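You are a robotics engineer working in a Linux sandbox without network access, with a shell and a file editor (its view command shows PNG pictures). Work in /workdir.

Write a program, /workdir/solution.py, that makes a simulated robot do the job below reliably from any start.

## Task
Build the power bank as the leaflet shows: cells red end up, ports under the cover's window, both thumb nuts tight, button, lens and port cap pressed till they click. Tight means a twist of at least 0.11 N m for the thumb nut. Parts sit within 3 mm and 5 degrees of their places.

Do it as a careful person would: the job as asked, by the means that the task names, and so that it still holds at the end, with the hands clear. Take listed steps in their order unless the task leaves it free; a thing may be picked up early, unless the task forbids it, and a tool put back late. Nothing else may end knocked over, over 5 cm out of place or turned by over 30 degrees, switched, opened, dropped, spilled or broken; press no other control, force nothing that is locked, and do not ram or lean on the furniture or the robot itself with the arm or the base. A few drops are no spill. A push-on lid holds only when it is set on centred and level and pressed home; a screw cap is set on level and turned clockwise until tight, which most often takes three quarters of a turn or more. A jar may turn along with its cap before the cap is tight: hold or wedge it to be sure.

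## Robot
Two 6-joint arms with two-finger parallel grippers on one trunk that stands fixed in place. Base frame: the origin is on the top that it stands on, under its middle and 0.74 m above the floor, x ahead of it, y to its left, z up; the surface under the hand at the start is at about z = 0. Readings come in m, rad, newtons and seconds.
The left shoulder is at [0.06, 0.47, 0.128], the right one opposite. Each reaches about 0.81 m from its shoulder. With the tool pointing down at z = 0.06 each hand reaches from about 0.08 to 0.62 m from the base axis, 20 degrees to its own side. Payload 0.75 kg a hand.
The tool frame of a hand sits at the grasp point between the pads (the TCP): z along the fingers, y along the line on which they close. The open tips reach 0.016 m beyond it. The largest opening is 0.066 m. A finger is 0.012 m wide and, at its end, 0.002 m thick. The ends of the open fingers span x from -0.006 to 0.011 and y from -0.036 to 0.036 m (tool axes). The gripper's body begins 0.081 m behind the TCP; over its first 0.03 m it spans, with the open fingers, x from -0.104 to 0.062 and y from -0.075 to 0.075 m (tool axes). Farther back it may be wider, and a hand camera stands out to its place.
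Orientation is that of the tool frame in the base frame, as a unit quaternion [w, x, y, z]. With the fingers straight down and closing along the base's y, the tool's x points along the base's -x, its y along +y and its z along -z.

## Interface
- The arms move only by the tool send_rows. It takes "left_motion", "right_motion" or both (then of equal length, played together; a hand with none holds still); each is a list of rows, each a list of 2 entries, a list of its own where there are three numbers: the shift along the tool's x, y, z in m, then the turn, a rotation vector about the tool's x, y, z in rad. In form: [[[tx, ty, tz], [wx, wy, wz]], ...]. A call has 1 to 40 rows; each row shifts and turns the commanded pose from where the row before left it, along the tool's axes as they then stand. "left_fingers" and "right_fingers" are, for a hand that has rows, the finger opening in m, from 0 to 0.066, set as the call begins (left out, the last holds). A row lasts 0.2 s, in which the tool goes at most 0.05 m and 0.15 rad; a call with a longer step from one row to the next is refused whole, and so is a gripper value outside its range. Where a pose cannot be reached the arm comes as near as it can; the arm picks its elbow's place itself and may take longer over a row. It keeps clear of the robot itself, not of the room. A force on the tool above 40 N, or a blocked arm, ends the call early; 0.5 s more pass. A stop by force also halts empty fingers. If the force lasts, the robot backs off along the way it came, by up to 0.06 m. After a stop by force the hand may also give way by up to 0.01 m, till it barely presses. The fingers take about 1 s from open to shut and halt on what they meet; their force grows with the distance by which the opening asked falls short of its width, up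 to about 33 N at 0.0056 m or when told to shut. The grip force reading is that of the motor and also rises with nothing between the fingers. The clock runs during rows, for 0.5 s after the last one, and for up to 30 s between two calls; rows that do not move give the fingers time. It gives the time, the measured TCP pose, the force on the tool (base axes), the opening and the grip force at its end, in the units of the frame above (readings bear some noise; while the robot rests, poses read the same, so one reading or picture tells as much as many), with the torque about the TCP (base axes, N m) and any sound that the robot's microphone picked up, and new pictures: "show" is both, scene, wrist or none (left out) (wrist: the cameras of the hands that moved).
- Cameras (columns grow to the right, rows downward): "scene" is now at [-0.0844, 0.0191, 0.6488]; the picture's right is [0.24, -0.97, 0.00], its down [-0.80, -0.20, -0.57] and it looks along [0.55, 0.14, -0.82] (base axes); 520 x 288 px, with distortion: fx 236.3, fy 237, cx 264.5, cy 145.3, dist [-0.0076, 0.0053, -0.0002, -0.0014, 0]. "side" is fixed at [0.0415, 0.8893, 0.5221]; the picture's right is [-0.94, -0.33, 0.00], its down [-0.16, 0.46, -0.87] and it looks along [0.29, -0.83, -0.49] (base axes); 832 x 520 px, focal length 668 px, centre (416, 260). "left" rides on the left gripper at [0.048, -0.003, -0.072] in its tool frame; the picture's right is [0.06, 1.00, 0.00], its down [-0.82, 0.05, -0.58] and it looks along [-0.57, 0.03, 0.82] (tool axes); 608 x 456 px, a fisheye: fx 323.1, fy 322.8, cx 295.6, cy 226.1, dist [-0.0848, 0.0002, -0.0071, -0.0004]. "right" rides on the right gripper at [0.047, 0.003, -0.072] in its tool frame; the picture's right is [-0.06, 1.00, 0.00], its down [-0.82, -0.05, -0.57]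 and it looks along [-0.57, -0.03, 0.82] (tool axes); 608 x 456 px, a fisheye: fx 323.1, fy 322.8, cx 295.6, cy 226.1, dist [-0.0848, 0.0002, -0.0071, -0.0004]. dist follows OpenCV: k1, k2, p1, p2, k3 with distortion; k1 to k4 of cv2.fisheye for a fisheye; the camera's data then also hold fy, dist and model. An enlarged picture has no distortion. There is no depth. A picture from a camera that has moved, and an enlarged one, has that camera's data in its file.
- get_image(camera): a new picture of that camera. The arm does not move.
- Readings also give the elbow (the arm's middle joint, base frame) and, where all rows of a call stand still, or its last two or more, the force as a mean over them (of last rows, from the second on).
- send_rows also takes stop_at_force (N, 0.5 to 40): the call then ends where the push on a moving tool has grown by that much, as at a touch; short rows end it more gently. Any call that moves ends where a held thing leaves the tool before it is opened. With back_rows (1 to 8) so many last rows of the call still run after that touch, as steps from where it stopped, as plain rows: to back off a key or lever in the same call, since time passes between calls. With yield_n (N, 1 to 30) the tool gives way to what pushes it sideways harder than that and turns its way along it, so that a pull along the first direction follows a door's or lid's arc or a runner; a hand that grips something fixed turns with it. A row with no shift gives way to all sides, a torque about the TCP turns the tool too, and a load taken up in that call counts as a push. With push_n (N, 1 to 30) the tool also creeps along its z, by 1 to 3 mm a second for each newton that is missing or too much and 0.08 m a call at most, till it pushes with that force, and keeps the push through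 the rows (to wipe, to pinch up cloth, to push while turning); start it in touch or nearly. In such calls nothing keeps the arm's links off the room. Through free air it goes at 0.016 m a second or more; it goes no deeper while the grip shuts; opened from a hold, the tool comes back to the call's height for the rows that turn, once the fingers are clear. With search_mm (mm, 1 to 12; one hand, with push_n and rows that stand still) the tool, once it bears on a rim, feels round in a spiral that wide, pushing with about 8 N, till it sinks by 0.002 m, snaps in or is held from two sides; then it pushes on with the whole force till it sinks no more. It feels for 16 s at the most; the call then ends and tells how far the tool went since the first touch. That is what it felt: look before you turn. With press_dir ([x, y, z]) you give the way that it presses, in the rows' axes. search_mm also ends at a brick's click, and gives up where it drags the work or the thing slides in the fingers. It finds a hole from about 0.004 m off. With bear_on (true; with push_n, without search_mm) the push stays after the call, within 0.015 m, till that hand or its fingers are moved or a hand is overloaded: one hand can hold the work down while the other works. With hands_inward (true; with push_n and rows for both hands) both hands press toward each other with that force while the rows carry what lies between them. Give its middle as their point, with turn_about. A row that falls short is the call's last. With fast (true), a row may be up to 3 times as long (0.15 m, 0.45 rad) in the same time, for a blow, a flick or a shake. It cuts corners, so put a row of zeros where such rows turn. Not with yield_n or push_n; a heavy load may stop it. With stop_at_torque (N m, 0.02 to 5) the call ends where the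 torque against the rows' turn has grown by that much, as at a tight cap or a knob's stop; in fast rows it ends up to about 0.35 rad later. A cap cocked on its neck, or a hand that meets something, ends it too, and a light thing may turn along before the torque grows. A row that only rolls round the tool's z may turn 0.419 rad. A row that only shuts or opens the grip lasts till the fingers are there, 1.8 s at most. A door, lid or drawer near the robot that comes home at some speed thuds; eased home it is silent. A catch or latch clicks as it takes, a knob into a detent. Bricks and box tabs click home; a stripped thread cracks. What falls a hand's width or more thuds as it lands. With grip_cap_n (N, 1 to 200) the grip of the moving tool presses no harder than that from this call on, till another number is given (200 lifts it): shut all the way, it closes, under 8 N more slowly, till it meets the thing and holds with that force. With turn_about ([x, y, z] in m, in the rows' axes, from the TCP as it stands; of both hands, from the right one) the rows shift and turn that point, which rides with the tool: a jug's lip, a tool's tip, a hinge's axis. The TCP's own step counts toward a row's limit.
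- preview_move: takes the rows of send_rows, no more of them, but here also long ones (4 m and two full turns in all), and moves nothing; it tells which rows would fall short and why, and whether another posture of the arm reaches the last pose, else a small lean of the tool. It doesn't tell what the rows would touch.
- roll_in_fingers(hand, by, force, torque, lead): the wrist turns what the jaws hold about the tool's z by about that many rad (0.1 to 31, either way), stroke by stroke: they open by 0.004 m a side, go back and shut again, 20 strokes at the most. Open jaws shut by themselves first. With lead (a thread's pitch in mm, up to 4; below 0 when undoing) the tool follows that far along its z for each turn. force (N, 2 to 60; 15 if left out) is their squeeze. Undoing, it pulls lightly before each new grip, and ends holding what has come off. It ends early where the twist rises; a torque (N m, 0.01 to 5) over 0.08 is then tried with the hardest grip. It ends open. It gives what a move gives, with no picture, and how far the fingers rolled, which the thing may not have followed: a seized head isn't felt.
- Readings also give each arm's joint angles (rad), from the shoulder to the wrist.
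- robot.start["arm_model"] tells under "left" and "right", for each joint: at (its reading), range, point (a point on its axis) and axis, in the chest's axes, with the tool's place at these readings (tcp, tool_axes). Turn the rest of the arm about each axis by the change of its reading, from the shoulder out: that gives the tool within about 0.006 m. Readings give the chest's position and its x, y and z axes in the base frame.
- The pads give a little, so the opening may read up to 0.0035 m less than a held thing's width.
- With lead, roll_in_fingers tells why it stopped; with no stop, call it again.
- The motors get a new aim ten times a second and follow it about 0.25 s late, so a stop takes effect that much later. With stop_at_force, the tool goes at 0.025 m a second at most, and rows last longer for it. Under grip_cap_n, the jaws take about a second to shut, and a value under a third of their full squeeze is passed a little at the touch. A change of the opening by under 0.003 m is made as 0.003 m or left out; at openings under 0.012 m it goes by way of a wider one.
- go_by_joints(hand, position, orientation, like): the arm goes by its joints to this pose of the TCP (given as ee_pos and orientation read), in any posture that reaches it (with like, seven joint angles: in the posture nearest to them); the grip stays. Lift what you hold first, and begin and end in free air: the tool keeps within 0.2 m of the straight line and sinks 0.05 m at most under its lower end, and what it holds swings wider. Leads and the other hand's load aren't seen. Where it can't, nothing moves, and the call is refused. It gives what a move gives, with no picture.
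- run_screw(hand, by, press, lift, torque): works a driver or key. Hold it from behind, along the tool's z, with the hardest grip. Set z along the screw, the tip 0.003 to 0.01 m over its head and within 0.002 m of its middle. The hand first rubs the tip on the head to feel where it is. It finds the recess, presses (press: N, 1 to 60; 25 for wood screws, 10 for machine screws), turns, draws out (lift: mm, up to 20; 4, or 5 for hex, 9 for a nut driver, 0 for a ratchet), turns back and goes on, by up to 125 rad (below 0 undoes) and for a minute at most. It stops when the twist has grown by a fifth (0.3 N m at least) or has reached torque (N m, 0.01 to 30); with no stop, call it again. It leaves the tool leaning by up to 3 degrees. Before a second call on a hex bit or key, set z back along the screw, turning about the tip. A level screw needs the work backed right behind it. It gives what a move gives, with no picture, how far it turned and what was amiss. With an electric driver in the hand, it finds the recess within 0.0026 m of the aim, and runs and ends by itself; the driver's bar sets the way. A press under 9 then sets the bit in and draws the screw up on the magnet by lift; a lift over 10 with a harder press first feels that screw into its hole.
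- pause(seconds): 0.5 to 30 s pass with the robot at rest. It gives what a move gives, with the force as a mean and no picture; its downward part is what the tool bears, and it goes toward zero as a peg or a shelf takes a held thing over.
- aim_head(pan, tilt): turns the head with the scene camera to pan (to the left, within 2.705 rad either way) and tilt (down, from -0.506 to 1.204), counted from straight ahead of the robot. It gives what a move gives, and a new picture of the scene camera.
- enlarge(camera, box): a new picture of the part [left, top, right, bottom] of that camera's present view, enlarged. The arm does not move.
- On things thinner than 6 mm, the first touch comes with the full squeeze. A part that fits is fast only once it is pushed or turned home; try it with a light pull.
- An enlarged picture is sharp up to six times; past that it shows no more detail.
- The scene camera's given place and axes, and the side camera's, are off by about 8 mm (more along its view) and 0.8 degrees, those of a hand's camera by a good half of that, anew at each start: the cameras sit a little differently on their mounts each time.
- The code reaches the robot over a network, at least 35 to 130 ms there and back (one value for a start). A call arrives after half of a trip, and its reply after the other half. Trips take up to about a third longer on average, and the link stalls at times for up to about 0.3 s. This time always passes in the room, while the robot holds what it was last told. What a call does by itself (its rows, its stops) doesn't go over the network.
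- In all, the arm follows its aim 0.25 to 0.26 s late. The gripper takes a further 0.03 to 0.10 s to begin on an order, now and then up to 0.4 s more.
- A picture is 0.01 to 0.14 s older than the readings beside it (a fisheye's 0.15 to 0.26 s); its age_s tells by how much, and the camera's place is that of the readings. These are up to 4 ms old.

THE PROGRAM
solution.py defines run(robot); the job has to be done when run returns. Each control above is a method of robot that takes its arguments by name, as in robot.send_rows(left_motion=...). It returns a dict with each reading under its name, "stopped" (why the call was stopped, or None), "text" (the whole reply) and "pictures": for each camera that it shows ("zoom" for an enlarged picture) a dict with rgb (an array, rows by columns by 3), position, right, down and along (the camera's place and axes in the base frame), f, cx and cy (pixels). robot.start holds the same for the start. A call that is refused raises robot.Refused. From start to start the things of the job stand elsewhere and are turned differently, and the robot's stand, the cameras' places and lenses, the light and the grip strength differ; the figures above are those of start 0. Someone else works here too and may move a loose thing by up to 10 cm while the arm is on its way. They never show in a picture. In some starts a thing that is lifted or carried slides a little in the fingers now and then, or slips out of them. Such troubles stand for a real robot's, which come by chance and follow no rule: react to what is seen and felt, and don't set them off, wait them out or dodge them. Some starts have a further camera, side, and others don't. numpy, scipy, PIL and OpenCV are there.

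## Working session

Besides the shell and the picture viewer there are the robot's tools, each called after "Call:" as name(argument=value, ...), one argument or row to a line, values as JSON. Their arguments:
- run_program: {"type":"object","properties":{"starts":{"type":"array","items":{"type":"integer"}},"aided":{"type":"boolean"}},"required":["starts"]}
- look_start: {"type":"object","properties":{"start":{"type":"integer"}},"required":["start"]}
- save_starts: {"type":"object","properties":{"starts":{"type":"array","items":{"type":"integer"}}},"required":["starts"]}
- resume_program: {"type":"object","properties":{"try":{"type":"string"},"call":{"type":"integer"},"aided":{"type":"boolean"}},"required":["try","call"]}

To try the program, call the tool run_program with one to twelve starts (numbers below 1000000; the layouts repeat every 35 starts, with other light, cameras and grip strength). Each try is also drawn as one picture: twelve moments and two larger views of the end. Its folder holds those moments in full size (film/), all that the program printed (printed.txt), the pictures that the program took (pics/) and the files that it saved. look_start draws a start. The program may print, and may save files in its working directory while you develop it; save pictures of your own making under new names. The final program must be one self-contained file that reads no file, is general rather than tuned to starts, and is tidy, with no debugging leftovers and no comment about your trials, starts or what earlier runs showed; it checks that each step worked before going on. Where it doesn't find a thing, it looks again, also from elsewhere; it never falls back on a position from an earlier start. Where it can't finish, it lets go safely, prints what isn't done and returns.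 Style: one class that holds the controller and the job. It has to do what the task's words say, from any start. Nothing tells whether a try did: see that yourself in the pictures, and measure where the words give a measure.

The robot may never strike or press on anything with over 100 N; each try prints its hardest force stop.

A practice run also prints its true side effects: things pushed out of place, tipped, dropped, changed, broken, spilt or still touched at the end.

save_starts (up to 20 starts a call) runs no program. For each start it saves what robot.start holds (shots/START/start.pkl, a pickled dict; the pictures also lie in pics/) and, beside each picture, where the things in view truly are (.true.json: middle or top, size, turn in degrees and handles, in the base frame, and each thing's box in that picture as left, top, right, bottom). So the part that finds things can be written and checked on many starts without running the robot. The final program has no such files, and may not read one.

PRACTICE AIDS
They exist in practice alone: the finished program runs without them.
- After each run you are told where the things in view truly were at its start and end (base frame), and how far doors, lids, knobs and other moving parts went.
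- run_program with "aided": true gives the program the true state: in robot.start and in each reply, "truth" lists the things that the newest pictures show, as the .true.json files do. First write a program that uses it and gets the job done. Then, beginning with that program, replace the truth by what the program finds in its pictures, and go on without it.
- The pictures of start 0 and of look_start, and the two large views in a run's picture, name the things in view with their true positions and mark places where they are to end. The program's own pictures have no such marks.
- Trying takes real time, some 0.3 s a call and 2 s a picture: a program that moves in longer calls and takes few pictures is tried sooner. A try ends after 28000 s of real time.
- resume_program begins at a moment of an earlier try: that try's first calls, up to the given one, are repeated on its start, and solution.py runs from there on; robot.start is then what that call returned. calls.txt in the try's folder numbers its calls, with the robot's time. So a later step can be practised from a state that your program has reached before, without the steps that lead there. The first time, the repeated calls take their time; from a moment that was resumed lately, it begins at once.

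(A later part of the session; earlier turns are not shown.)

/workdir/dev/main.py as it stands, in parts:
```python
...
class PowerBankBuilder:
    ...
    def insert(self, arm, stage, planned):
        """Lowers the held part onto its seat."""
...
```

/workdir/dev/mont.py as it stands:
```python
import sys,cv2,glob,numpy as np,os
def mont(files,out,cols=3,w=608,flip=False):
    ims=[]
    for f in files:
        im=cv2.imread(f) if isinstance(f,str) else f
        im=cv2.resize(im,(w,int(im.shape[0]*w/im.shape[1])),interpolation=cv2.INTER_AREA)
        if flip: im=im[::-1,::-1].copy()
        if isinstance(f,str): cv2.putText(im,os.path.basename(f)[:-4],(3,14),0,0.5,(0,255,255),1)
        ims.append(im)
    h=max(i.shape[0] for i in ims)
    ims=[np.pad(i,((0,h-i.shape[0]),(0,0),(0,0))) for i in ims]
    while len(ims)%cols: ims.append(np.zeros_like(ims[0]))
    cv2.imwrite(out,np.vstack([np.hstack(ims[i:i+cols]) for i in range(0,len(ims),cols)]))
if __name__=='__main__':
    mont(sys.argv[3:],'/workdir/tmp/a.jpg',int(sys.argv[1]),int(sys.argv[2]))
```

Call:
run_program(
  starts=[158,159,160,161,162,163,164,165,166,167,168,169],
)

```text
start 158: the program ran to its end; ended at 1695 s after 1045 calls; force stops 0; side effects: none; picture: runs/069_start158/film.png
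truly, at the start (base frame, m): cell cage middle [0.345, 0.335, 0.028], turned 90.0 degrees; cell middle [0.224, 0.405, 0.041], turned -30.0 degrees; cell middle [0.248, 0.34, 0.041], turned -90.0 degrees; cell middle [0.248, 0.29, 0.041], turned -90.0 degrees; cell middle [0.248, 0.24, 0.041], turned -90.0 degrees; cell middle [0.3, 0.39, 0.041], turned -90.0 degrees; cell middle [0.3, 0.34, 0.041], turned -90.0 degrees; cell middle [0.3, 0.29, 0.041], turned -90.0 degrees; cell middle [0.334, 0.234, 0.041], turned -126.0 degrees; contact plate middle [0.251, -0.04, 0.022], turned -90.0 degrees; spacer middle [0.257, -0.129, 0.014], turned 48.0 degrees; spacer middle [0.33, -0.179, 0.014], turned -65.0 degrees; charger board middle [0.331, -0.04, 0.026], turned -90.0 degrees; orange case middle [0.413, 0.355, 0.054], turned -90.0 degrees; top cover middle [0.418, -0.04, 0.026], turned -90.0 degrees; thumb nut middle [0.197, -0.082, 0.009], turned 90.0 degrees
truly, at the end (base frame, m): cell cage middle [0.307, 0.119, 0.036], turned -90.0 degrees; cell middle [0.318, 0.088, 0.048], turned -129.0 degrees; cell middle [0.318, 0.152, 0.048], turned -117.0 degrees; cell middle [0.297, 0.151, 0.048], turned 5.0 degrees; cell middle [0.318, 0.13, 0.048], turned -122.0 degrees; cell middle [0.297, 0.109, 0.048], turned -123.0 degrees; cell middle [0.297, 0.087, 0.048], turned -106.0 degrees; cell middle [0.318, 0.109, 0.048], turned -146.0 degrees; cell middle [0.296, 0.13, 0.048], turned -121.0 degrees; contact plate middle [0.308, 0.119, 0.083], turned -90.0 degrees; spacer middle [0.307, 0.171, 0.091], turned -114.0 degrees; spacer middle [0.308, 0.067, 0.091], turned -157.0 degrees; charger board middle [0.308, 0.119, 0.103], turned -90.0 degrees; orange case middle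 [0.307, 0.12, 0.062], turned -90.0 degrees; top cover middle [0.307, 0.119, 0.113], turned -90.0 degrees; thumb nut middle [0.308, 0.067, 0.119], turned -113.0 degrees
The power bank is built.

start 159: the program ran to its end; ended at 1741 s after 1058 calls; force stops 0; side effects: none; picture: runs/069_start159/film.png
truly, at the start (base frame, m): cell cage middle [0.418, 0.22, 0.028], turned -90.0 degrees; cell middle [0.231, 0.47, 0.009], turned -180.0 degrees; cell middle [0.248, 0.34, 0.041], turned -90.0 degrees; cell middle [0.248, 0.29, 0.041], turned -90.0 degrees; cell middle [0.248, 0.24, 0.041], turned -90.0 degrees; cell middle [0.278, 0.385, 0.041], turned 5.0 degrees; cell middle [0.3, 0.34, 0.041], turned -90.0 degrees; cell middle [0.3, 0.29, 0.041], turned -90.0 degrees; cell middle [0.3, 0.24, 0.041], turned -90.0 degrees; contact plate middle [0.251, -0.04, 0.022], turned -90.0 degrees; spacer middle [0.237, -0.185, 0.014], turned 53.0 degrees; spacer middle [0.274, -0.17, 0.014], turned -28.0 degrees; charger board middle [0.331, -0.04, 0.026], turned -90.0 degrees; orange case middle [0.414, 0.339, 0.054], turned -7.0 degrees; top cover middle [0.418, -0.04, 0.026], turned -90.0 degrees; thumb nut middle [0.295, -0.133, 0.015], turned -49.0 degrees
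truly, at the end (base frame, m): cell cage middle [0.308, 0.12, 0.036], turned -91.0 degrees; cell middle [0.297, 0.152, 0.048], turned -19.0 degrees; cell middle [0.319, 0.151, 0.048], turned -118.0 degrees; cell middle [0.319, 0.13, 0.048], turned -136.0 degrees; cell middle [0.318, 0.109, 0.048], turned -124.0 degrees; cell middle [0.318, 0.088, 0.048], turned -90.0 degrees; cell middle [0.297, 0.088, 0.048], turned -103.0 degrees; cell middle [0.298, 0.109, 0.048], turned -102.0 degrees; cell middle [0.297, 0.13, 0.048], turned -67.0 degrees; contact plate middle [0.308, 0.119, 0.083], turned -91.0 degrees; spacer middle [0.307, 0.067, 0.091], turned 111.0 degrees; spacer middle [0.309, 0.171, 0.091], turned 13.0 degrees; charger board middle [0.308, 0.12, 0.103], turned -91.0 degrees; orange case middle [0.308, 0.119, 0.062], turned -91.0 degrees; top cover middle [0.308, 0.119, 0.113], turned -91.0 degrees; thumb nut middle [0.309, 0.171, 0.119], turned -65.0 degrees
The power bank is built.

start 160: the program ran to its end; ended at 1669 s after 999 calls; force stops 0; side effects: none; picture: runs/069_start160/film.png
truly, at the start (base frame, m): cell cage middle [0.418, 0.27, 0.028], turned -90.0 degrees; cell middle [0.262, 0.518, 0.009], turned -2.0 degrees; cell middle [0.248, 0.39, 0.041], turned -90.0 degrees; cell middle [0.248, 0.34, 0.041], turned -90.0 degrees; cell middle [0.248, 0.29, 0.041], turned -90.0 degrees; cell middle [0.3, 0.44, 0.041], turned -90.0 degrees; cell middle [0.3, 0.39, 0.041], turned -90.0 degrees; cell middle [0.3, 0.34, 0.041], turned -90.0 degrees; cell middle [0.3, 0.29, 0.041], turned -90.0 degrees; contact plate middle [0.251, 0.01, 0.022], turned -90.0 degrees; spacer middle [0.261, -0.086, 0.014], turned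 120.0 degrees; spacer middle [0.212, -0.075, 0.014], turned -171.0 degrees; charger board middle [0.331, 0.01, 0.026], turned -90.0 degrees; orange case middle [0.413, 0.405, 0.054], turned -90.0 degrees; top cover middle [0.418, 0.01, 0.026], turned -90.0 degrees; thumb nut middle [0.301, -0.112, 0.015], turned 9.0 degrees
truly, at the end (base frame, m): cell cage middle [0.307, 0.17, 0.036], turned -90.0 degrees; cell middle [0.297, 0.202, 0.048], turned 130.0 degrees; cell middle [0.318, 0.139, 0.048], turned 176.0 degrees; cell middle [0.296, 0.16, 0.048], turned -92.0 degrees; cell middle [0.297, 0.181, 0.048], turned -81.0 degrees; cell middle [0.318, 0.181, 0.048], turned -176.0 degrees; cell middle [0.318, 0.16, 0.048], turned -150.0 degrees; cell middle [0.318, 0.202, 0.048], turned -117.0 degrees; cell middle [0.296, 0.139, 0.048], turned -84.0 degrees; contact plate middle [0.308, 0.171, 0.083], turned -90.0 degrees; spacer middle [0.307, 0.119, 0.091], turned 152.0 degrees; spacer middle [0.308, 0.223, 0.091], turned 56.0 degrees; charger board middle [0.307, 0.17, 0.103], turned -90.0 degrees; orange case middle [0.307, 0.17, 0.062], turned -90.0 degrees; top cover middle [0.307, 0.171, 0.113], turned -90.0 degrees; thumb nut middle [0.308, 0.223, 0.119], turned -70.0 degrees
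The power bank is built.

start 161: the program ran to its end; ended at 2064 s after 1238 calls; force stops 0; side effects: none; picture: runs/069_start161/film.png
truly, at the start (base frame, m): cell cage middle [0.408, 0.277, 0.028], turned 112.0 degrees; cell middle [0.213, 0.477, 0.041], turned 72.0 degrees; cell middle [0.248, 0.39, 0.041], turned -90.0 degrees; cell middle [0.248, 0.34, 0.041], turned -90.0 degrees; cell middle [0.248, 0.29, 0.041], turned -90.0 degrees; cell middle [0.27, 0.459, 0.041], turned 44.0 degrees; cell middle [0.3, 0.39, 0.041], turned -90.0 degrees; cell middle [0.3, 0.34, 0.041], turned -90.0 degrees; cell middle [0.3, 0.29, 0.041], turned -90.0 degrees; contact plate middle [0.251, 0.01, 0.022], turned -90.0 degrees; spacer middle [0.264, -0.148, 0.006], turned 61.0 degrees; spacer middle [0.235, -0.148, 0.006], turned 92.0 degrees; charger board middle [0.331, 0.01, 0.026], turned -90.0 degrees; orange case middle [0.413, 0.405, 0.054], turned -90.0 degrees; top cover middle [0.418, 0.01, 0.026], turned -90.0 degrees; thumb nut middle [0.258, -0.108, 0.015], turned 117.0 degrees
truly, at the end (base frame, m): cell cage middle [0.308, 0.17, 0.036], turned 89.0 degrees; cell middle [0.298, 0.201, 0.048], turned -175.0 degrees; cell middle [0.319, 0.201, 0.048], turned -141.0 degrees; cell middle [0.297, 0.138, 0.048], turned -85.0 degrees; cell middle [0.298, 0.181, 0.048], turned -69.0 degrees; cell middle [0.318, 0.138, 0.048], turned -76.0 degrees; cell middle [0.297, 0.159, 0.048], turned -125.0 degrees; cell middle [0.319, 0.159, 0.048], turned -145.0 degrees; cell middle [0.319, 0.18, 0.048], turned -148.0 degrees; contact plate middle [0.308, 0.169, 0.083], turned -91.0 degrees; spacer middle [0.307, 0.117, 0.091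], turned 40.0 degrees; charger board middle [0.308, 0.169, 0.103], turned -90.0 degrees; orange case middle [0.308, 0.169, 0.062], turned -91.0 degrees; top cover middle [0.307, 0.169, 0.113], turned -91.0 degrees; thumb nut middle [0.309, 0.222, 0.119], turned 24.0 degrees; thumb nut middle [0.307, 0.118, 0.119], turned -152.0 degrees
cell: it slipped out of the fingers
The power bank is built.

start 162: the program ran to its end; ended at 1752 s after 1055 calls; force stops 0; side effects: none; picture: runs/069_start162/film.png
truly, at the start (base frame, m): cell cage middle [0.449, 0.294, 0.028], turned -173.0 degrees; cell middle [0.248, 0.44, 0.041], turned -90.0 degrees; cell middle [0.248, 0.39, 0.041], turned -90.0 degrees; cell middle [0.248, 0.34, 0.041], turned -90.0 degrees; cell middle [0.248, 0.29, 0.041], turned -90.0 degrees; cell middle [0.3, 0.44, 0.041], turned -90.0 degrees; cell middle [0.3, 0.39, 0.041], turned -90.0 degrees; cell middle [0.3, 0.34, 0.041], turned -90.0 degrees; cell middle [0.292, 0.266, 0.041], turned -139.0 degrees; contact plate middle [0.251, 0.01, 0.022], turned -90.0 degrees; spacer middle [0.221, -0.137, 0.014], turned -70.0 degrees; spacer middle [0.3, -0.15, 0.006], turned 78.0 degrees; charger board middle [0.331, 0.01, 0.026], turned -90.0 degrees; orange case middle [0.413, 0.405, 0.054], turned -90.0 degrees; top cover middle [0.418, 0.01, 0.026], turned -90.0 degrees; thumb nut middle [0.331, -0.149, 0.009], turned 180.0 degrees
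truly, at the end (base frame, m): cell cage middle [0.307, 0.171, 0.036], turned -90.0 degrees; cell middle [0.318, 0.16, 0.048], turned -170.0 degrees; cell middle [0.319, 0.182, 0.048], turned -171.0 degrees; cell middle [0.297, 0.139, 0.048], turned -91.0 degrees; cell middle [0.296, 0.161, 0.048], turned -102.0 degrees; cell middle [0.318, 0.139, 0.048], turned 162.0 degrees; cell middle [0.297, 0.182, 0.048], turned -3.0 degrees; cell middle [0.297, 0.203, 0.048], turned 5.0 degrees; cell middle [0.318, 0.203, 0.048], turned -154.0 degrees; contact plate middle [0.308, 0.171, 0.083], turned -90.0 degrees; spacer middle [0.308, 0.223, 0.091], turned 49.0 degrees; spacer middle [0.307, 0.119, 0.091], turned 18.0 degrees; charger board middle [0.308, 0.171, 0.103], turned -90.0 degrees; orange case middle [0.308, 0.171, 0.062], turned -91.0 degrees; top cover middle [0.308, 0.171, 0.113], turned -91.0 degrees; thumb nut middle [0.307, 0.119, 0.119], turned -14.0 degrees
The power bank is built.

start 163: the program ran to its end; ended at 1809 s after 1111 calls; force stops 0; side effects: none; picture: runs/069_start163/film.png
truly, at the start (base frame, m): cell cage middle [0.418, 0.27, 0.028], turned -90.0 degrees; cell middle [0.267, 0.472, 0.041], turned 168.0 degrees; cell middle [0.248, 0.39, 0.041], turned -90.0 degrees; cell middle [0.248, 0.34, 0.041], turned -90.0 degrees; cell middle [0.248, 0.29, 0.041], turned -90.0 degrees; cell middle [0.3, 0.44, 0.041], turned -90.0 degrees; cell middle [0.3, 0.39, 0.041], turned -90.0 degrees; cell middle [0.3, 0.34, 0.041], turned -90.0 degrees; cell middle [0.3, 0.29, 0.041], turned -90.0 degrees; contact plate middle [0.251, 0.01, 0.022], turned -90.0 degrees; spacer middle [0.249, -0.116, 0.014], turned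 4.0 degrees; spacer middle [0.299, -0.153, 0.006], turned 111.0 degrees; charger board middle [0.331, 0.01, 0.026], turned -90.0 degrees; orange case middle [0.427, 0.388, 0.054], turned -17.0 degrees; top cover middle [0.418, 0.01, 0.026], turned -90.0 degrees; thumb nut middle [0.328, -0.117, 0.015], turned 9.0 degrees
truly, at the end (base frame, m): cell cage middle [0.308, 0.169, 0.036], turned -90.0 degrees; cell middle [0.297, 0.138, 0.048], turned 140.0 degrees; cell middle [0.318, 0.18, 0.048], turned -147.0 degrees; cell middle [0.319, 0.201, 0.048], turned -119.0 degrees; cell middle [0.319, 0.137, 0.048], turned -169.0 degrees; cell middle [0.297, 0.159, 0.048], turned -135.0 degrees; cell middle [0.298, 0.18, 0.048], turned -105.0 degrees; cell middle [0.297, 0.201, 0.048], turned 4.0 degrees; cell middle [0.319, 0.158, 0.048], turned -147.0 degrees; contact plate middle [0.308, 0.169, 0.083], turned -90.0 degrees; spacer middle [0.308, 0.221, 0.091], turned 167.0 degrees; spacer middle [0.307, 0.117, 0.091], turned 80.0 degrees; charger board middle [0.308, 0.17, 0.103], turned -90.0 degrees; orange case middle [0.307, 0.169, 0.062], turned -90.0 degrees; top cover middle [0.308, 0.169, 0.113], turned -90.0 degrees; thumb nut middle [0.308, 0.221, 0.119], turned -67.0 degrees
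cage: it is no longer where it was seen
plate: it slipped out of the fingers
The power bank is built.

start 164: the program ran to its end; ended at 1562 s after 949 calls; force stops 0; side effects: none; picture: runs/069_start164/film.png
truly, at the start (base frame, m): cell cage middle [0.438, 0.358, 0.028], turned 69.0 degrees; cell middle [0.218, 0.534, 0.041], turned 138.0 degrees; cell middle [0.248, 0.49, 0.041], turned -90.0 degrees; cell middle [0.248, 0.44, 0.041], turned -90.0 degrees; cell middle [0.248, 0.39, 0.041], turned -90.0 degrees; cell middle [0.3, 0.54, 0.041], turned -90.0 degrees; cell middle [0.3, 0.49, 0.041], turned -90.0 degrees; cell middle [0.3, 0.44, 0.041], turned -90.0 degrees; cell middle [0.33, 0.395, 0.041], turned 142.0 degrees; contact plate middle [0.251, 0.11, 0.022], turned -90.0 degrees; spacer middle [0.325, 0.032, 0.014], turned 36.0 degrees; spacer middle [0.32, -0.023, 0.014], turned -133.0 degrees; charger board middle [0.331, 0.11, 0.026], turned -90.0 degrees; orange case middle [0.413, 0.505, 0.054], turned -90.0 degrees; top cover middle [0.418, 0.11, 0.026], turned -90.0 degrees; thumb nut middle [0.272, -0.049, 0.008], turned 15.0 degrees
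truly, at the end (base frame, m): cell cage middle [0.308, 0.269, 0.036], turned 89.0 degrees; cell middle [0.298, 0.301, 0.048], turned -28.0 degrees; cell middle [0.318, 0.28, 0.048], turned 165.0 degrees; cell middle [0.297, 0.281, 0.048], turned -110.0 degrees; cell middle [0.297, 0.259, 0.048], turned -125.0 degrees; cell middle [0.319, 0.301, 0.048], turned -162.0 degrees; cell middle [0.297, 0.238, 0.048], turned -125.0 degrees; cell middle [0.319, 0.259, 0.048], turned -170.0 degrees; cell middle [0.318, 0.238, 0.048], turned 39.0 degrees; contact plate middle [0.308, 0.269, 0.083], turned -91.0 degrees; spacer middle [0.309, 0.321, 0.091], turned 20.0 degrees; spacer middle [0.307, 0.217, 0.091], turned -158.0 degrees; charger board middle [0.308, 0.269, 0.103], turned -91.0 degrees; orange case middle [0.308, 0.27, 0.062], turned 89.0 degrees; top cover middle [0.308, 0.269, 0.113], turned -91.0 degrees; thumb nut middle [0.307, 0.217, 0.119], turned 9.0 degrees
The power bank is built.

start 165: the program ran to its end; ended at 1918 s after 1245 calls; force stops 0; side effects: none; picture: runs/069_start165/film.png
truly, at the start (base frame, m): cell cage middle [0.457, 0.296, 0.028], turned 69.0 degrees; cell middle [0.238, 0.467, 0.041], turned -166.0 degrees; cell middle [0.248, 0.39, 0.041], turned -90.0 degrees; cell middle [0.248, 0.34, 0.041], turned -90.0 degrees; cell middle [0.248, 0.29, 0.041], turned -90.0 degrees; cell middle [0.3, 0.44, 0.041], turned -90.0 degrees; cell middle [0.3, 0.39, 0.041], turned -90.0 degrees; cell middle [0.3, 0.34, 0.041], turned -90.0 degrees; cell middle [0.331, 0.28, 0.041], turned 69.0 degrees; contact plate middle [0.251, 0.01, 0.022], turned -90.0 degrees; spacer middle [0.28, -0.118, 0.014],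 turned 4.0 degrees; spacer middle [0.227, -0.109, 0.014], turned 138.0 degrees; charger board middle [0.331, 0.01, 0.026], turned -90.0 degrees; orange case middle [0.388, 0.39, 0.054], turned 179.0 degrees; top cover middle [0.418, 0.01, 0.026], turned -90.0 degrees; thumb nut middle [0.227, -0.072, 0.015], turned -154.0 degrees
truly, at the end (base frame, m): cell cage middle [0.307, 0.171, 0.036], turned 89.0 degrees; cell middle [0.318, 0.139, 0.048], turned 73.0 degrees; cell middle [0.296, 0.16, 0.048], turned -102.0 degrees; cell middle [0.318, 0.182, 0.048], turned -139.0 degrees; cell middle [0.318, 0.161, 0.048], turned -125.0 degrees; cell middle [0.319, 0.203, 0.048], turned -142.0 degrees; cell middle [0.297, 0.182, 0.048], turned -110.0 degrees; cell middle [0.298, 0.203, 0.048], turned -30.0 degrees; cell middle [0.296, 0.139, 0.048], turned 72.0 degrees; contact plate middle [0.307, 0.171, 0.083], turned -91.0 degrees; spacer middle [0.308, 0.223, 0.091], turned -179.0 degrees; spacer middle [0.307, 0.119, 0.091], turned 167.0 degrees; charger board middle [0.308, 0.171, 0.103], turned -91.0 degrees; orange case middle [0.308, 0.171, 0.062], turned -91.0 degrees; top cover middle [0.308, 0.171, 0.113], turned -91.0 degrees; thumb nut middle [0.308, 0.223, 0.119], turned -156.0 degrees
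case: it slipped out of the fingers
case: it slipped out of the fingers
lens: it is not to be seen
The power bank is built.

start 166: the program ran to its end; ended at 1833 s after 1074 calls; force stops 0; side effects: none; picture: runs/069_start166/film.png
truly, at the start (base frame, m): cell cage middle [0.418, 0.27, 0.028], turned -90.0 degrees; cell middle [0.227, 0.519, 0.009], turned 179.0 degrees; cell middle [0.248, 0.39, 0.041], turned -90.0 degrees; cell middle [0.248, 0.34, 0.041], turned -90.0 degrees; cell middle [0.248, 0.29, 0.041], turned -90.0 degrees; cell middle [0.34, 0.468, 0.041], turned -56.0 degrees; cell middle [0.3, 0.39, 0.041], turned -90.0 degrees; cell middle [0.3, 0.34, 0.041], turned -90.0 degrees; cell middle [0.334, 0.268, 0.041], turned 66.0 degrees; contact plate middle [0.251, 0.01, 0.022], turned -90.0 degrees; spacer middle [0.243, -0.092, 0.014], turned -90.0 degrees; spacer middle [0.3, -0.075, 0.014], turned -39.0 degrees; charger board middle [0.331, 0.01, 0.026], turned -90.0 degrees; orange case middle [0.413, 0.405, 0.054], turned -90.0 degrees; top cover middle [0.418, 0.01, 0.026], turned -90.0 degrees; thumb nut middle [0.244, -0.127, 0.015], turned 57.0 degrees
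truly, at the end (base frame, m): cell cage middle [0.309, 0.169, 0.036], turned -90.0 degrees; cell middle [0.298, 0.201, 0.048], turned -61.0 degrees; cell middle [0.32, 0.18, 0.048], turned -144.0 degrees; cell middle [0.32, 0.201, 0.048], turned -118.0 degrees; cell middle [0.298, 0.137, 0.048], turned -84.0 degrees; cell middle [0.298, 0.159, 0.048], turned -115.0 degrees; cell middle [0.319, 0.159, 0.048], turned -170.0 degrees; cell middle [0.319, 0.137, 0.048], turned -176.0 degrees; cell middle [0.298, 0.18, 0.048], turned 108.0 degrees; contact plate middle [0.309, 0.169, 0.083], turned -90.0 degrees; spacer middle [0.309, 0.221, 0.091], turned 97.0 degrees; spacer middle [0.309, 0.117, 0.091], turned 3.0 degrees; charger board middle [0.309, 0.169, 0.103], turned -91.0 degrees; orange case middle [0.308, 0.169, 0.062], turned -90.0 degrees; top cover middle [0.309, 0.169, 0.113], turned -90.0 degrees; thumb nut middle [0.308, 0.117, 0.119], turned -41.0 degrees
cell: it slipped out of the fingers
The power bank is built.

start 167: the program ran to its end; ended at 1620 s after 967 calls; force stops 1, the hardest at 40 N; side effects: none; picture: runs/069_start167/film.png
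truly, at the start (base frame, m): cell cage middle [0.439, 0.255, 0.028], turned -125.0 degrees; cell middle [0.237, 0.47, 0.041], turned -93.0 degrees; cell middle [0.248, 0.39, 0.041], turned -90.0 degrees; cell middle [0.248, 0.34, 0.041], turned -90.0 degrees; cell middle [0.248, 0.29, 0.041], turned -90.0 degrees; cell middle [0.3, 0.44, 0.041], turned -90.0 degrees; cell middle [0.3, 0.39, 0.041], turned -90.0 degrees; cell middle [0.3, 0.34, 0.041], turned -90.0 degrees; cell middle [0.3, 0.261, 0.041], turned -60.0 degrees; contact plate middle [0.251, 0.01, 0.022], turned -90.0 degrees; spacer middle [0.297, -0.138, 0.014], turned -17.0 degrees; spacer middle [0.213, -0.075, 0.014], turned -179.0 degrees; charger board middle [0.331, 0.01, 0.026], turned -90.0 degrees; orange case middle [0.396, 0.395, 0.054], turned 15.0 degrees; top cover middle [0.418, 0.01, 0.026], turned -90.0 degrees; thumb nut middle [0.337, -0.105, 0.015], turned 61.0 degrees
truly, at the end (base frame, m): cell cage middle [0.308, 0.169, 0.036], turned -90.0 degrees; cell middle [0.319, 0.158, 0.048], turned -174.0 degrees; cell middle [0.319, 0.137, 0.048], turned 167.0 degrees; cell middle [0.297, 0.159, 0.048], turned -101.0 degrees; cell middle [0.318, 0.18, 0.048], turned -128.0 degrees; cell middle [0.319, 0.201, 0.048], turned -144.0 degrees; cell middle [0.297, 0.18, 0.048], turned -109.0 degrees; cell middle [0.297, 0.201, 0.048], turned -3.0 degrees; cell middle [0.298, 0.137, 0.048], turned -40.0 degrees; contact plate middle [0.308, 0.17, 0.083], turned -90.0 degrees; spacer middle [0.308, 0.117, 0.091], turned -23.0 degrees; spacer middle [0.308, 0.221, 0.091], turned 2.0 degrees; charger board middle [0.308, 0.169, 0.103], turned -90.0 degrees; orange case middle [0.308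, 0.169, 0.062], turned -90.0 degrees; top cover middle [0.308, 0.168, 0.113], turned -90.0 degrees; thumb nut middle [0.308, 0.117, 0.119], turned -89.0 degrees
The power bank is built.

start 168: the program ran to its end; ended at 1722 s after 1059 calls; force stops 0; side effects: none; picture: runs/069_start168/film.png
truly, at the start (base frame, m): cell cage middle [0.446, 0.289, 0.028], turned -151.0 degrees; cell middle [0.272, 0.519, 0.009], turned 0.0 degrees; cell middle [0.248, 0.39, 0.041], turned -90.0 degrees; cell middle [0.248, 0.34, 0.041], turned -90.0 degrees; cell middle [0.248, 0.29, 0.041], turned -90.0 degrees; cell middle [0.3, 0.44, 0.041], turned -90.0 degrees; cell middle [0.321, 0.395, 0.041], turned -140.0 degrees; cell middle [0.3, 0.34, 0.041], turned -90.0 degrees; cell middle [0.339, 0.277, 0.041], turned -34.0 degrees; contact plate middle [0.251, 0.01, 0.022], turned -90.0 degrees; spacer middle [0.254, -0.105, 0.014], turned 82.0 degrees; spacer middle [0.262, -0.132, 0.014], turned 56.0 degrees; charger board middle [0.331, 0.01, 0.026], turned -90.0 degrees; orange case middle [0.413, 0.405, 0.054], turned -90.0 degrees; top cover middle [0.418, 0.01, 0.026], turned -90.0 degrees; thumb nut middle [0.319, -0.079, 0.015], turned 73.0 degrees
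truly, at the end (base frame, m): cell cage middle [0.308, 0.17, 0.036], turned 89.0 degrees; cell middle [0.318, 0.159, 0.048], turned -162.0 degrees; cell middle [0.319, 0.202, 0.048], turned -118.0 degrees; cell middle [0.297, 0.16, 0.048], turned -103.0 degrees; cell middle [0.297, 0.139, 0.048], turned -118.0 degrees; cell middle [0.297, 0.181, 0.048], turned -67.0 degrees; cell middle [0.318, 0.181, 0.048], turned -160.0 degrees; cell middle [0.318, 0.138, 0.048], turned -121.0 degrees; contact plate middle [0.307, 0.17, 0.083], turned -91.0 degrees; spacer middle [0.309, 0.222, 0.091], turned -146.0 degrees; spacer middle [0.307, 0.118, 0.091], turned 22.0 degrees; charger board middle [0.308, 0.17, 0.103], turned -91.0 degrees; orange case middle [0.308, 0.17, 0.062], turned -91.0 degrees; top cover middle [0.308, 0.17, 0.113], turned -91.0 degrees; thumb nut middle [0.309, 0.222, 0.119], turned -56.0 degrees; thumb nut middle [0.307, 0.118, 0.119], turned 57.0 degrees
The power bank is built.

start 169: the program ran to its end; ended at 1721 s after 1011 calls; force stops 0; side effects: none; picture: runs/069_start169/film.png
truly, at the start (base frame, m): cell cage middle [0.448, 0.276, 0.028], turned 137.0 degrees; cell middle [0.237, 0.459, 0.041], turned 169.0 degrees; cell middle [0.248, 0.39, 0.041], turned -90.0 degrees; cell middle [0.248, 0.34, 0.041], turned -90.0 degrees; cell middle [0.248, 0.29, 0.041], turned -90.0 degrees; cell middle [0.3, 0.44, 0.041], turned -90.0 degrees; cell middle [0.3, 0.39, 0.041], turned -90.0 degrees; cell middle [0.3, 0.34, 0.041], turned -90.0 degrees; cell middle [0.336, 0.297, 0.041], turned 28.0 degrees; contact plate middle [0.251, 0.01, 0.022], turned -90.0 degrees; spacer middle [0.208, -0.15, 0.006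], turned -158.0 degrees; spacer middle [0.199, -0.08, 0.006], turned 17.0 degrees; charger board middle [0.331, 0.01, 0.026], turned -90.0 degrees; orange case middle [0.413, 0.405, 0.054], turned -90.0 degrees; top cover middle [0.418, 0.01, 0.026], turned -90.0 degrees; thumb nut middle [0.288, -0.113, 0.015], turned 73.0 degrees
truly, at the end (base frame, m): cell cage middle [0.308, 0.169, 0.036], turned -91.0 degrees; cell middle [0.318, 0.158, 0.048], turned 82.0 degrees; cell middle [0.297, 0.159, 0.048], turned -103.0 degrees; cell middle [0.298, 0.18, 0.048], turned -88.0 degrees; cell middle [0.299, 0.201, 0.048], turned 8.0 degrees; cell middle [0.319, 0.201, 0.048], turned -147.0 degrees; cell middle [0.297, 0.137, 0.048], turned -109.0 degrees; cell middle [0.318, 0.137, 0.048], turned 179.0 degrees; cell middle [0.319, 0.179, 0.048], turned -32.0 degrees; contact plate middle [0.308, 0.169, 0.083], turned -91.0 degrees; spacer middle [0.307, 0.117, 0.091], turned -139.0 degrees; spacer middle [0.309, 0.221, 0.091], turned -23.0 degrees; charger board middle [0.308, 0.169, 0.103], turned -91.0 degrees; orange case middle [0.308, 0.17, 0.062], turned -91.0 degrees; top cover middle [0.308, 0.169, 0.113], turned -91.0 degrees; thumb nut middle [0.309, 0.221, 0.119], turned 8.0 degrees
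The power bank is built.
```

```bash
cd /workdir; cp solution.py dev/final_069.py; cat dev/ends.py; python3 dev/ends.py 069; ls runs/069_start158 | head -20; ls runs/069_start158/film
```

```text
"""ends.py RUN: for each try, the close-up with most red rings and the last close-up."""
import sys,glob,cv2,numpy as np
from PIL import Image,ImageDraw
runs=sorted(glob.glob(f'/workdir/runs/{sys.argv[1]}_start*'));W=230;cols=6
sheet=Image.new('RGB',(W*cols,W*2*((len(runs)+cols-1)//cols)))
def rings(p):
    a=np.array(Image.open(p).convert('RGB')).astype(int);m=((a[...,0]>1.7*a[...,1])&(a[...,0]>1.7*a[...,2])&(a[...,0]>70)&(a[...,1]<1.35*a[...,2]+8)).astype(np.uint8)
    cs,h=cv2.findContours(m,cv2.RETR_CCOMP,cv2.CHAIN_APPROX_SIMPLE)
    pts=[c[:,0].mean(0) for c,k in zip(cs,h[0] if h is not None else []) if k[3]>=0 and cv2.contourArea(c)>25]
    return len(pts),pts
for i,r in enumerate(runs):
    zs=[p for _,p in sorted((int(p.split('/')[-1].split('_')[0]),p) for p in glob.glob(r+'/pics/*_zoom.png'))]
    rs=[rings(p) for p in zs];k=max(range(int(.6*len(zs))),key=lambda k:(min(rs[k][0],8),k))
    for j,p in enumerate((zs[k],zs[-1])):
        im=Image.open(p).convert('RGB');w,h=im.size
        if j==0: c=np.mean(rs[k][1],0);im=im.crop((c[0]-.25*w,c[1]-.25*h,c[0]+.25*w,c[1]+.25*h))
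        else: im=im.crop((.12*w,0,.88*w,.76*h))
        im=im.resize((W,W));ImageDraw.Draw(im).text((3,3),r.split('start')[-1],fill='yellow');sheet.paste(im,(i%cols*W,(i//cols*2+j)*W))
    print(r.split('/')[-1],rs[k][0],end='; ')
sheet.save('/workdir/tmp/a.jpg',quality=88)
069_start158 8; 069_start159 12; 069_start160 8; 069_start161 16; 069_start162 8; 069_start163 9; 069_start164 8; 069_start165 12; 069_start166 8; 069_start167 14; 069_start168 8; 069_start169 8; calls.txt
film
film.png
pics
printed.txt
solution.py
00_0s.png
01_40s.png
02_87s.png
03_145s.png
04_256s.png
05_393s.png
06_601s.png
07_783s.png
08_967s.png
09_1142s.png
10_1407s.png
11_1695s.png
```

View /workdir/tmp/a.jpg

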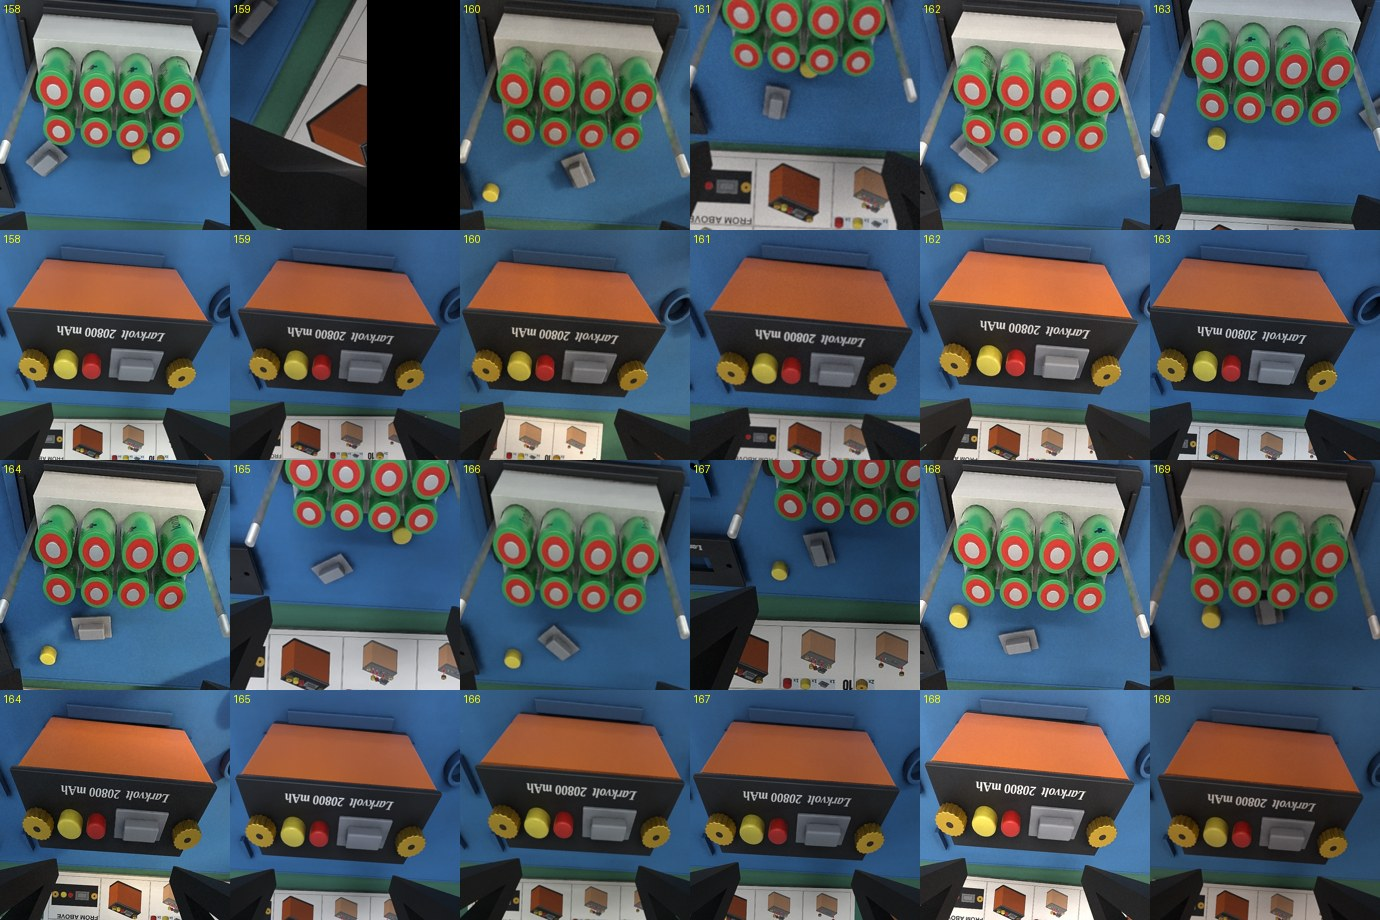

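View /workdir/runs/069_start165/film.png

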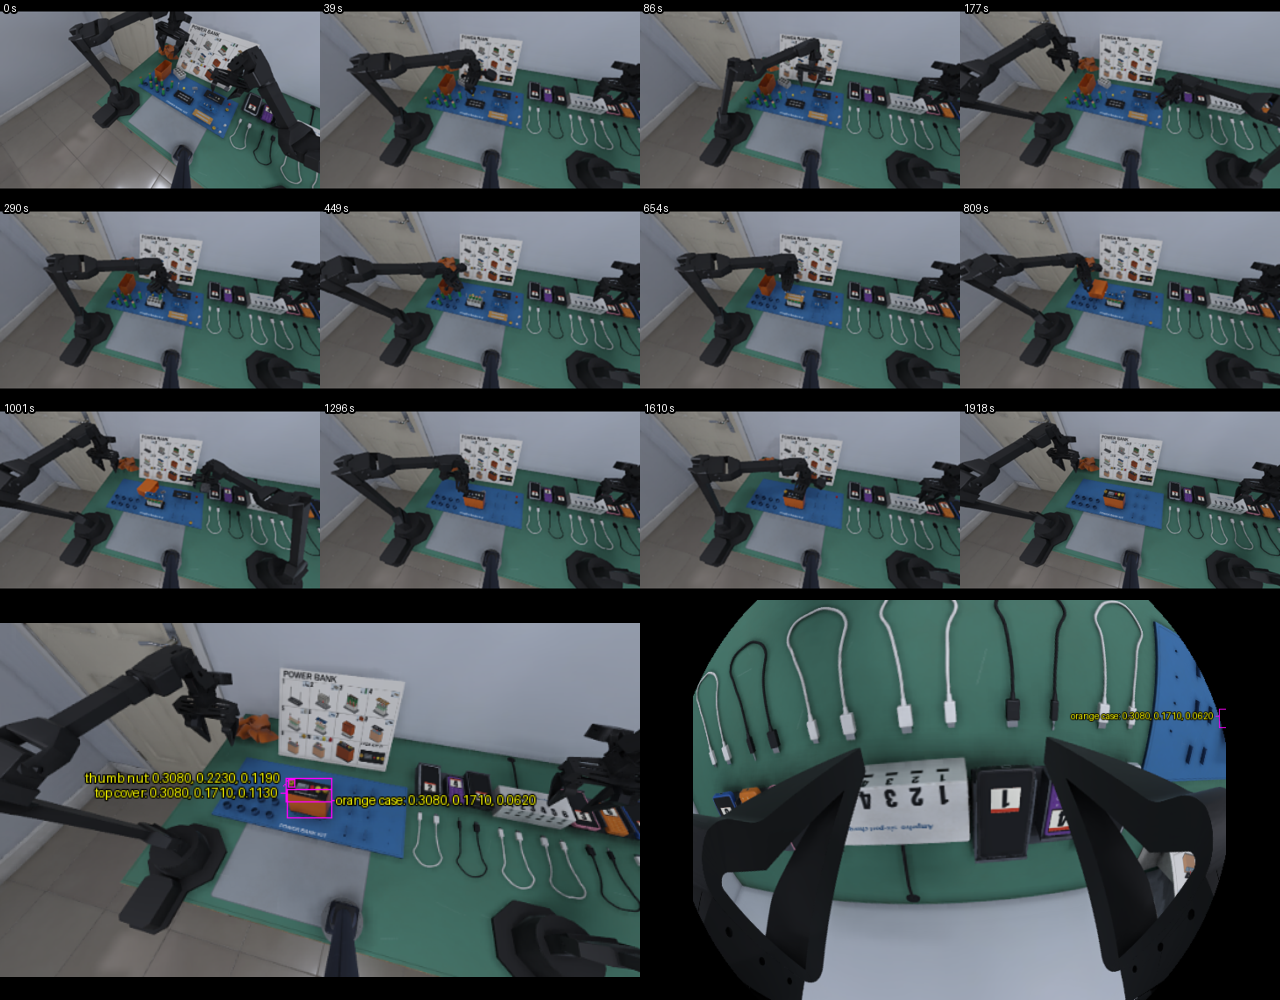

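```bash
cd /workdir; head -5 runs/069_start159/calls.txt; grep -n -i "snap\|click\|crack\|thud" runs/069_start159/calls.txt | head; grep -n -i "torque" runs/069_start159/calls.txt | head -30; cat dev/pm.py; ls runs/069_start159/pics | grep zoom.png | tr '\n' ' '
```

```text
1 0.0 s get_image
2 0.1 s get_image
3 1.2 s aim_head
4 1.3 s get_image
5 2.1 s go_by_joints
"""pm.py RUN cols width calls... : montage of the pictures at these call numbers (of calls.txt); 'a-b' ranges; for final-file runs."""
import sys,glob,os;sys.path.insert(0,'/workdir/dev')
import cv2
from mont import mont
d='/workdir/runs/'+sys.argv[1]
ns=[int(l.split()[0]) for l in open(d+'/calls.txt') if l.split()[-1] in('get_image','enlarge','aim_head')]
fs=sorted(glob.glob(d+'/pics/*.png'),key=lambda f:int(os.path.basename(f).split('_')[0]));F=dict(zip(ns[::-1],fs[::-1]))
want=[]
for a in sys.argv[4:]:
    lo,hi=(a.split('-')+[a])[:2];want+=[n for n in ns if int(lo)<=n<=int(hi)]
ims=[]
for n in want:
    im=cv2.imread(F[n]);cv2.putText(im,str(n),(3,32),0,1.1,(0,255,255),2);ims.append(im)
mont(ims,'/workdir/tmp/a.jpg',int(sys.argv[2]),int(sys.argv[3]));print([(n,os.path.basename(F[n])) for n in want])
1010_zoom.png 1020_zoom.png 1021_zoom.png 1033_zoom.png 1048_zoom.png 1052_zoom.png 1061_zoom.png 1062_zoom.png 1075_zoom.png 1089_zoom.png 1093_zoom.png 1103_zoom.png 1104_zoom.png 1122_zoom.png 121_zoom.png 128_zoom.png 133_zoom.png 138_zoom.png 147_zoom.png 151_zoom.png 157_zoom.png 162_zoom.png 168_zoom.png 172_zoom.png 177_zoom.png 181_zoom.png 186_zoom.png 190_zoom.png 195_zoom.png 199_zoom.png 205_zoom.png 214_zoom.png 228_zoom.png 232_zoom.png 245_zoom.png 246_zoom.png 261_zoom.png 265_zoom.png 276_zoom.png 277_zoom.png 297_zoom.png 301_zoom.png 310_zoom.png 311_zoom.png 331_zoom.png 335_zoom.png 346_zoom.png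 347_zoom.png 364_zoom.png 369_zoom.png 378_zoom.png 379_zoom.png 395_zoom.png 399_zoom.png 409_zoom.png 410_zoom.png 426_zoom.png 430_zoom.png 442_zoom.png 443_zoom.png 464_zoom.png 468_zoom.png 481_zoom.png 491_zoom.png 496_zoom.png 500_zoom.png 510_zoom.png 511_zoom.png 525_zoom.png 531_zoom.png 541_zoom.png 555_zoom.png 560_zoom.png 573_zoom.png 583_zoom.png 592_zoom.png 593_zoom.png 609_zoom.png 614_zoom.png 623_zoom.png 635_zoom.png 645_zoom.png 646_zoom.png 659_zoom.png 663_zoom.png 675_zoom.png 686_zoom.png 690_zoom.png 701_zoom.png 716_zoom.png 720_zoom.png 732_zoom.png 743_zoom.png 748_zoom.png 760_zoom.png 772_zoom.png 784_zoom.png 785_zoom.png 795_zoom.png 871_zoom.png 877_zoom.png 887_zoom.png 898_zoom.png 907_zoom.png 908_zoom.png 920_zoom.png 982_zoom.png 987_zoom.png 999_zoom.png 
```

```bash
cd /workdir; python3 - <<'E'
import sys;sys.path.insert(0,'dev')
import cv2
from mont import mont
ims=[cv2.imread(f'runs/069_start159/pics/{n}_zoom.png') for n in (481,491,510,511,525,531,541,555)]
mont(ims,'tmp/a.jpg',4,300)
E
cat dev/wrap.py; sed -n 1,80p dev/harness.py
```

```text
import sys; sys.path.insert(0,'/workdir/dev')
from harness import *
def job(b): b.build()
def run(robot): go(robot,job)
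import os;os.environ["OMP_NUM_THREADS"]=os.environ["OPENBLAS_NUM_THREADS"]="1"
import pickle,time,sys,traceback,os
import main
from main import *
del run
np.set_printoptions(precision=2,suppress=True,linewidth=200)
KINDS={k.name:k for k in vars(main).values() if isinstance(k,SimpleNamespace) and hasattr(k,'edges')}
class Pk(pickle.Pickler):
    def persistent_id(s,o): return None if not isinstance(o,SimpleNamespace) else o.name if hasattr(o,'edges') else [x is o for x in STAGES].index(True) if hasattr(o,'entry') else None
class Un(pickle.Unpickler):
    def persistent_load(s,n): return KINDS[n] if n in KINDS else STAGES[n]
LOG=sys.stdout if os.getcwd() in('/workdir','/workdir/dev') else open('log.txt','w')
class Proxy:
    def __init__(s,robot,n=0): s._r=robot;s.n=n;s.start=robot.start;s.Refused=robot.Refused;s.log=[];s.last=robot.start;s.clock=robot.start.get('clock',0)
    def __getattr__(s,name):
        f=getattr(s._r,name)
        def call(**k):
            s.n+=1
            try: r=f(**k)
            except s._r.Refused as e: print('REFUSED',s.n,name,e);raise
            s.log.append((s.n,name,k,{a:b for a,b in r.items() if a!='pictures'}))
            if 'clock' in r: s.last=r;s.clock=r['clock']
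            if r['stopped']: print('  [%d] stopped: %s'%(s.n,r['stopped'][:150]),file=LOG)
            odd={a:b for a,b in r.items() if 'sound' in a or 'heard' in a}
            if odd or name in('roll_in_fingers',) or 'push_n' in k: print(s.n,'TEXT',odd,' | '.join(l for l in r['text'].split('\n') if not l.startswith(('left_','right_','chest','head pan'))),file=LOG)
            return r
        return call
class Dev(PowerBankBuilder):
    def __init__(s,robot,state=None):
        s.looks=[];s.moves=[];s.fits=[]
        if state is None: super().__init__(Proxy(robot))
        else:
            n,d=state;s.clicks=s.strokes=0;s.leaflet=frame((.495,0,0));s.__dict__.update(d);[a.__dict__.setdefault("barred",[]) for a in s.arms];s.robot=Proxy(robot,n)
    def read(s,reply):
        for a in s.arms: a.force=np.array(reply[a.name+'_ft_force'])
        return super().read(reply)
    def look(s,arm,box=None):
        v=super().look(arm,box);v.n=s.robot.n
        s.looks.append(dict(n=s.robot.n,arm=arm.name,q=arm.q.copy(),width=arm.width,box=box,pose=v.pose,centre=v.centre));return v
    def send(s,arm,aims,*a,**k):
        q0=arm.q.copy();r=super().send(arm,aims,*a,**k)
        s.moves.append(dict(n=s.robot.n,arm=arm.name,q0=q0,q=arm.q.copy(),aims=np.array(aims),way=arm.way.copy(),trim=arm.trim.copy(),force=arm.force,stopped=r['stopped']));return r
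    def note(s,*w):
        print(s.robot.n,*w,file=LOG,flush=True)
        if w[0] in('MISHAP','JAM'): print(s.robot.n,'stage',len(s.fitted),*w)
    def complete(s,stage):
        super().complete(stage);s.checkpoint(str(len(s.fitted)));s.dump()
    def checkpoint(s,name):
        d={k:v for k,v in s.__dict__.items() if k not in('robot','looks','moves','fits')}
        Pk(open(f'ck_{name}.pkl','wb')).dump((s.robot.n,d));print(f'== {name}: call {s.robot.n} clock {s.robot.clock:.0f} cpu {time.process_time():.0f}',file=LOG,flush=True)
    def dump(s):
        Pk(open('dev.pkl','wb')).dump(dict(looks=s.looks,moves=s.moves,fits=s.fits,arms=s.arms,calls=s.robot.log,parts=getattr(s,'parts',[])))
def go(robot,job,state=None):
    b=Dev(robot,Un(open(state,'rb')).load() if state else None);t=time.process_time()
    try: job(b)
    except Exception: print(traceback.format_exc()[-900:])
    finally: b.dump();print('fitted %d cpu %.1f clock %.0f calls %d'%(len(b.fitted),time.process_time()-t,b.robot.clock,b.robot.n))
def peek(b,arm,target,size,yaw,lean,dist,ang=15,tip=0):
    T=tool_pose((0,0,0),yaw*DEG,lean*DEG,tip*DEG);local=np.array([.048-dist*np.sin(ang*DEG),0,-.072+dist*np.cos(ang*DEG)])
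    T[:3,3]=np.array(target)-T[:3,:3]@local;T=b.within_reach(arm,T)
    if np.linalg.norm(T[:2,3]-b.tool(arm)[:2,3])>.1 or abs(b.joints(arm,T)-arm.q)[5]>.5: b.travel(arm,T,height=.17)
    else: b.move(arm,T)
    w=b.look(arm);pts=np.array(target)+np.array([(x,y,z) for x in(-1,1) for y in(-1,1) for z in(-1,1)])*size
    return w,b.close_look(arm,w,pts)

def P(kind,x,y,z,yaw=0): return SimpleNamespace(kind=kind,sure=True,pose=frame((x,y,z),(0,0,yaw*DEG)))
```

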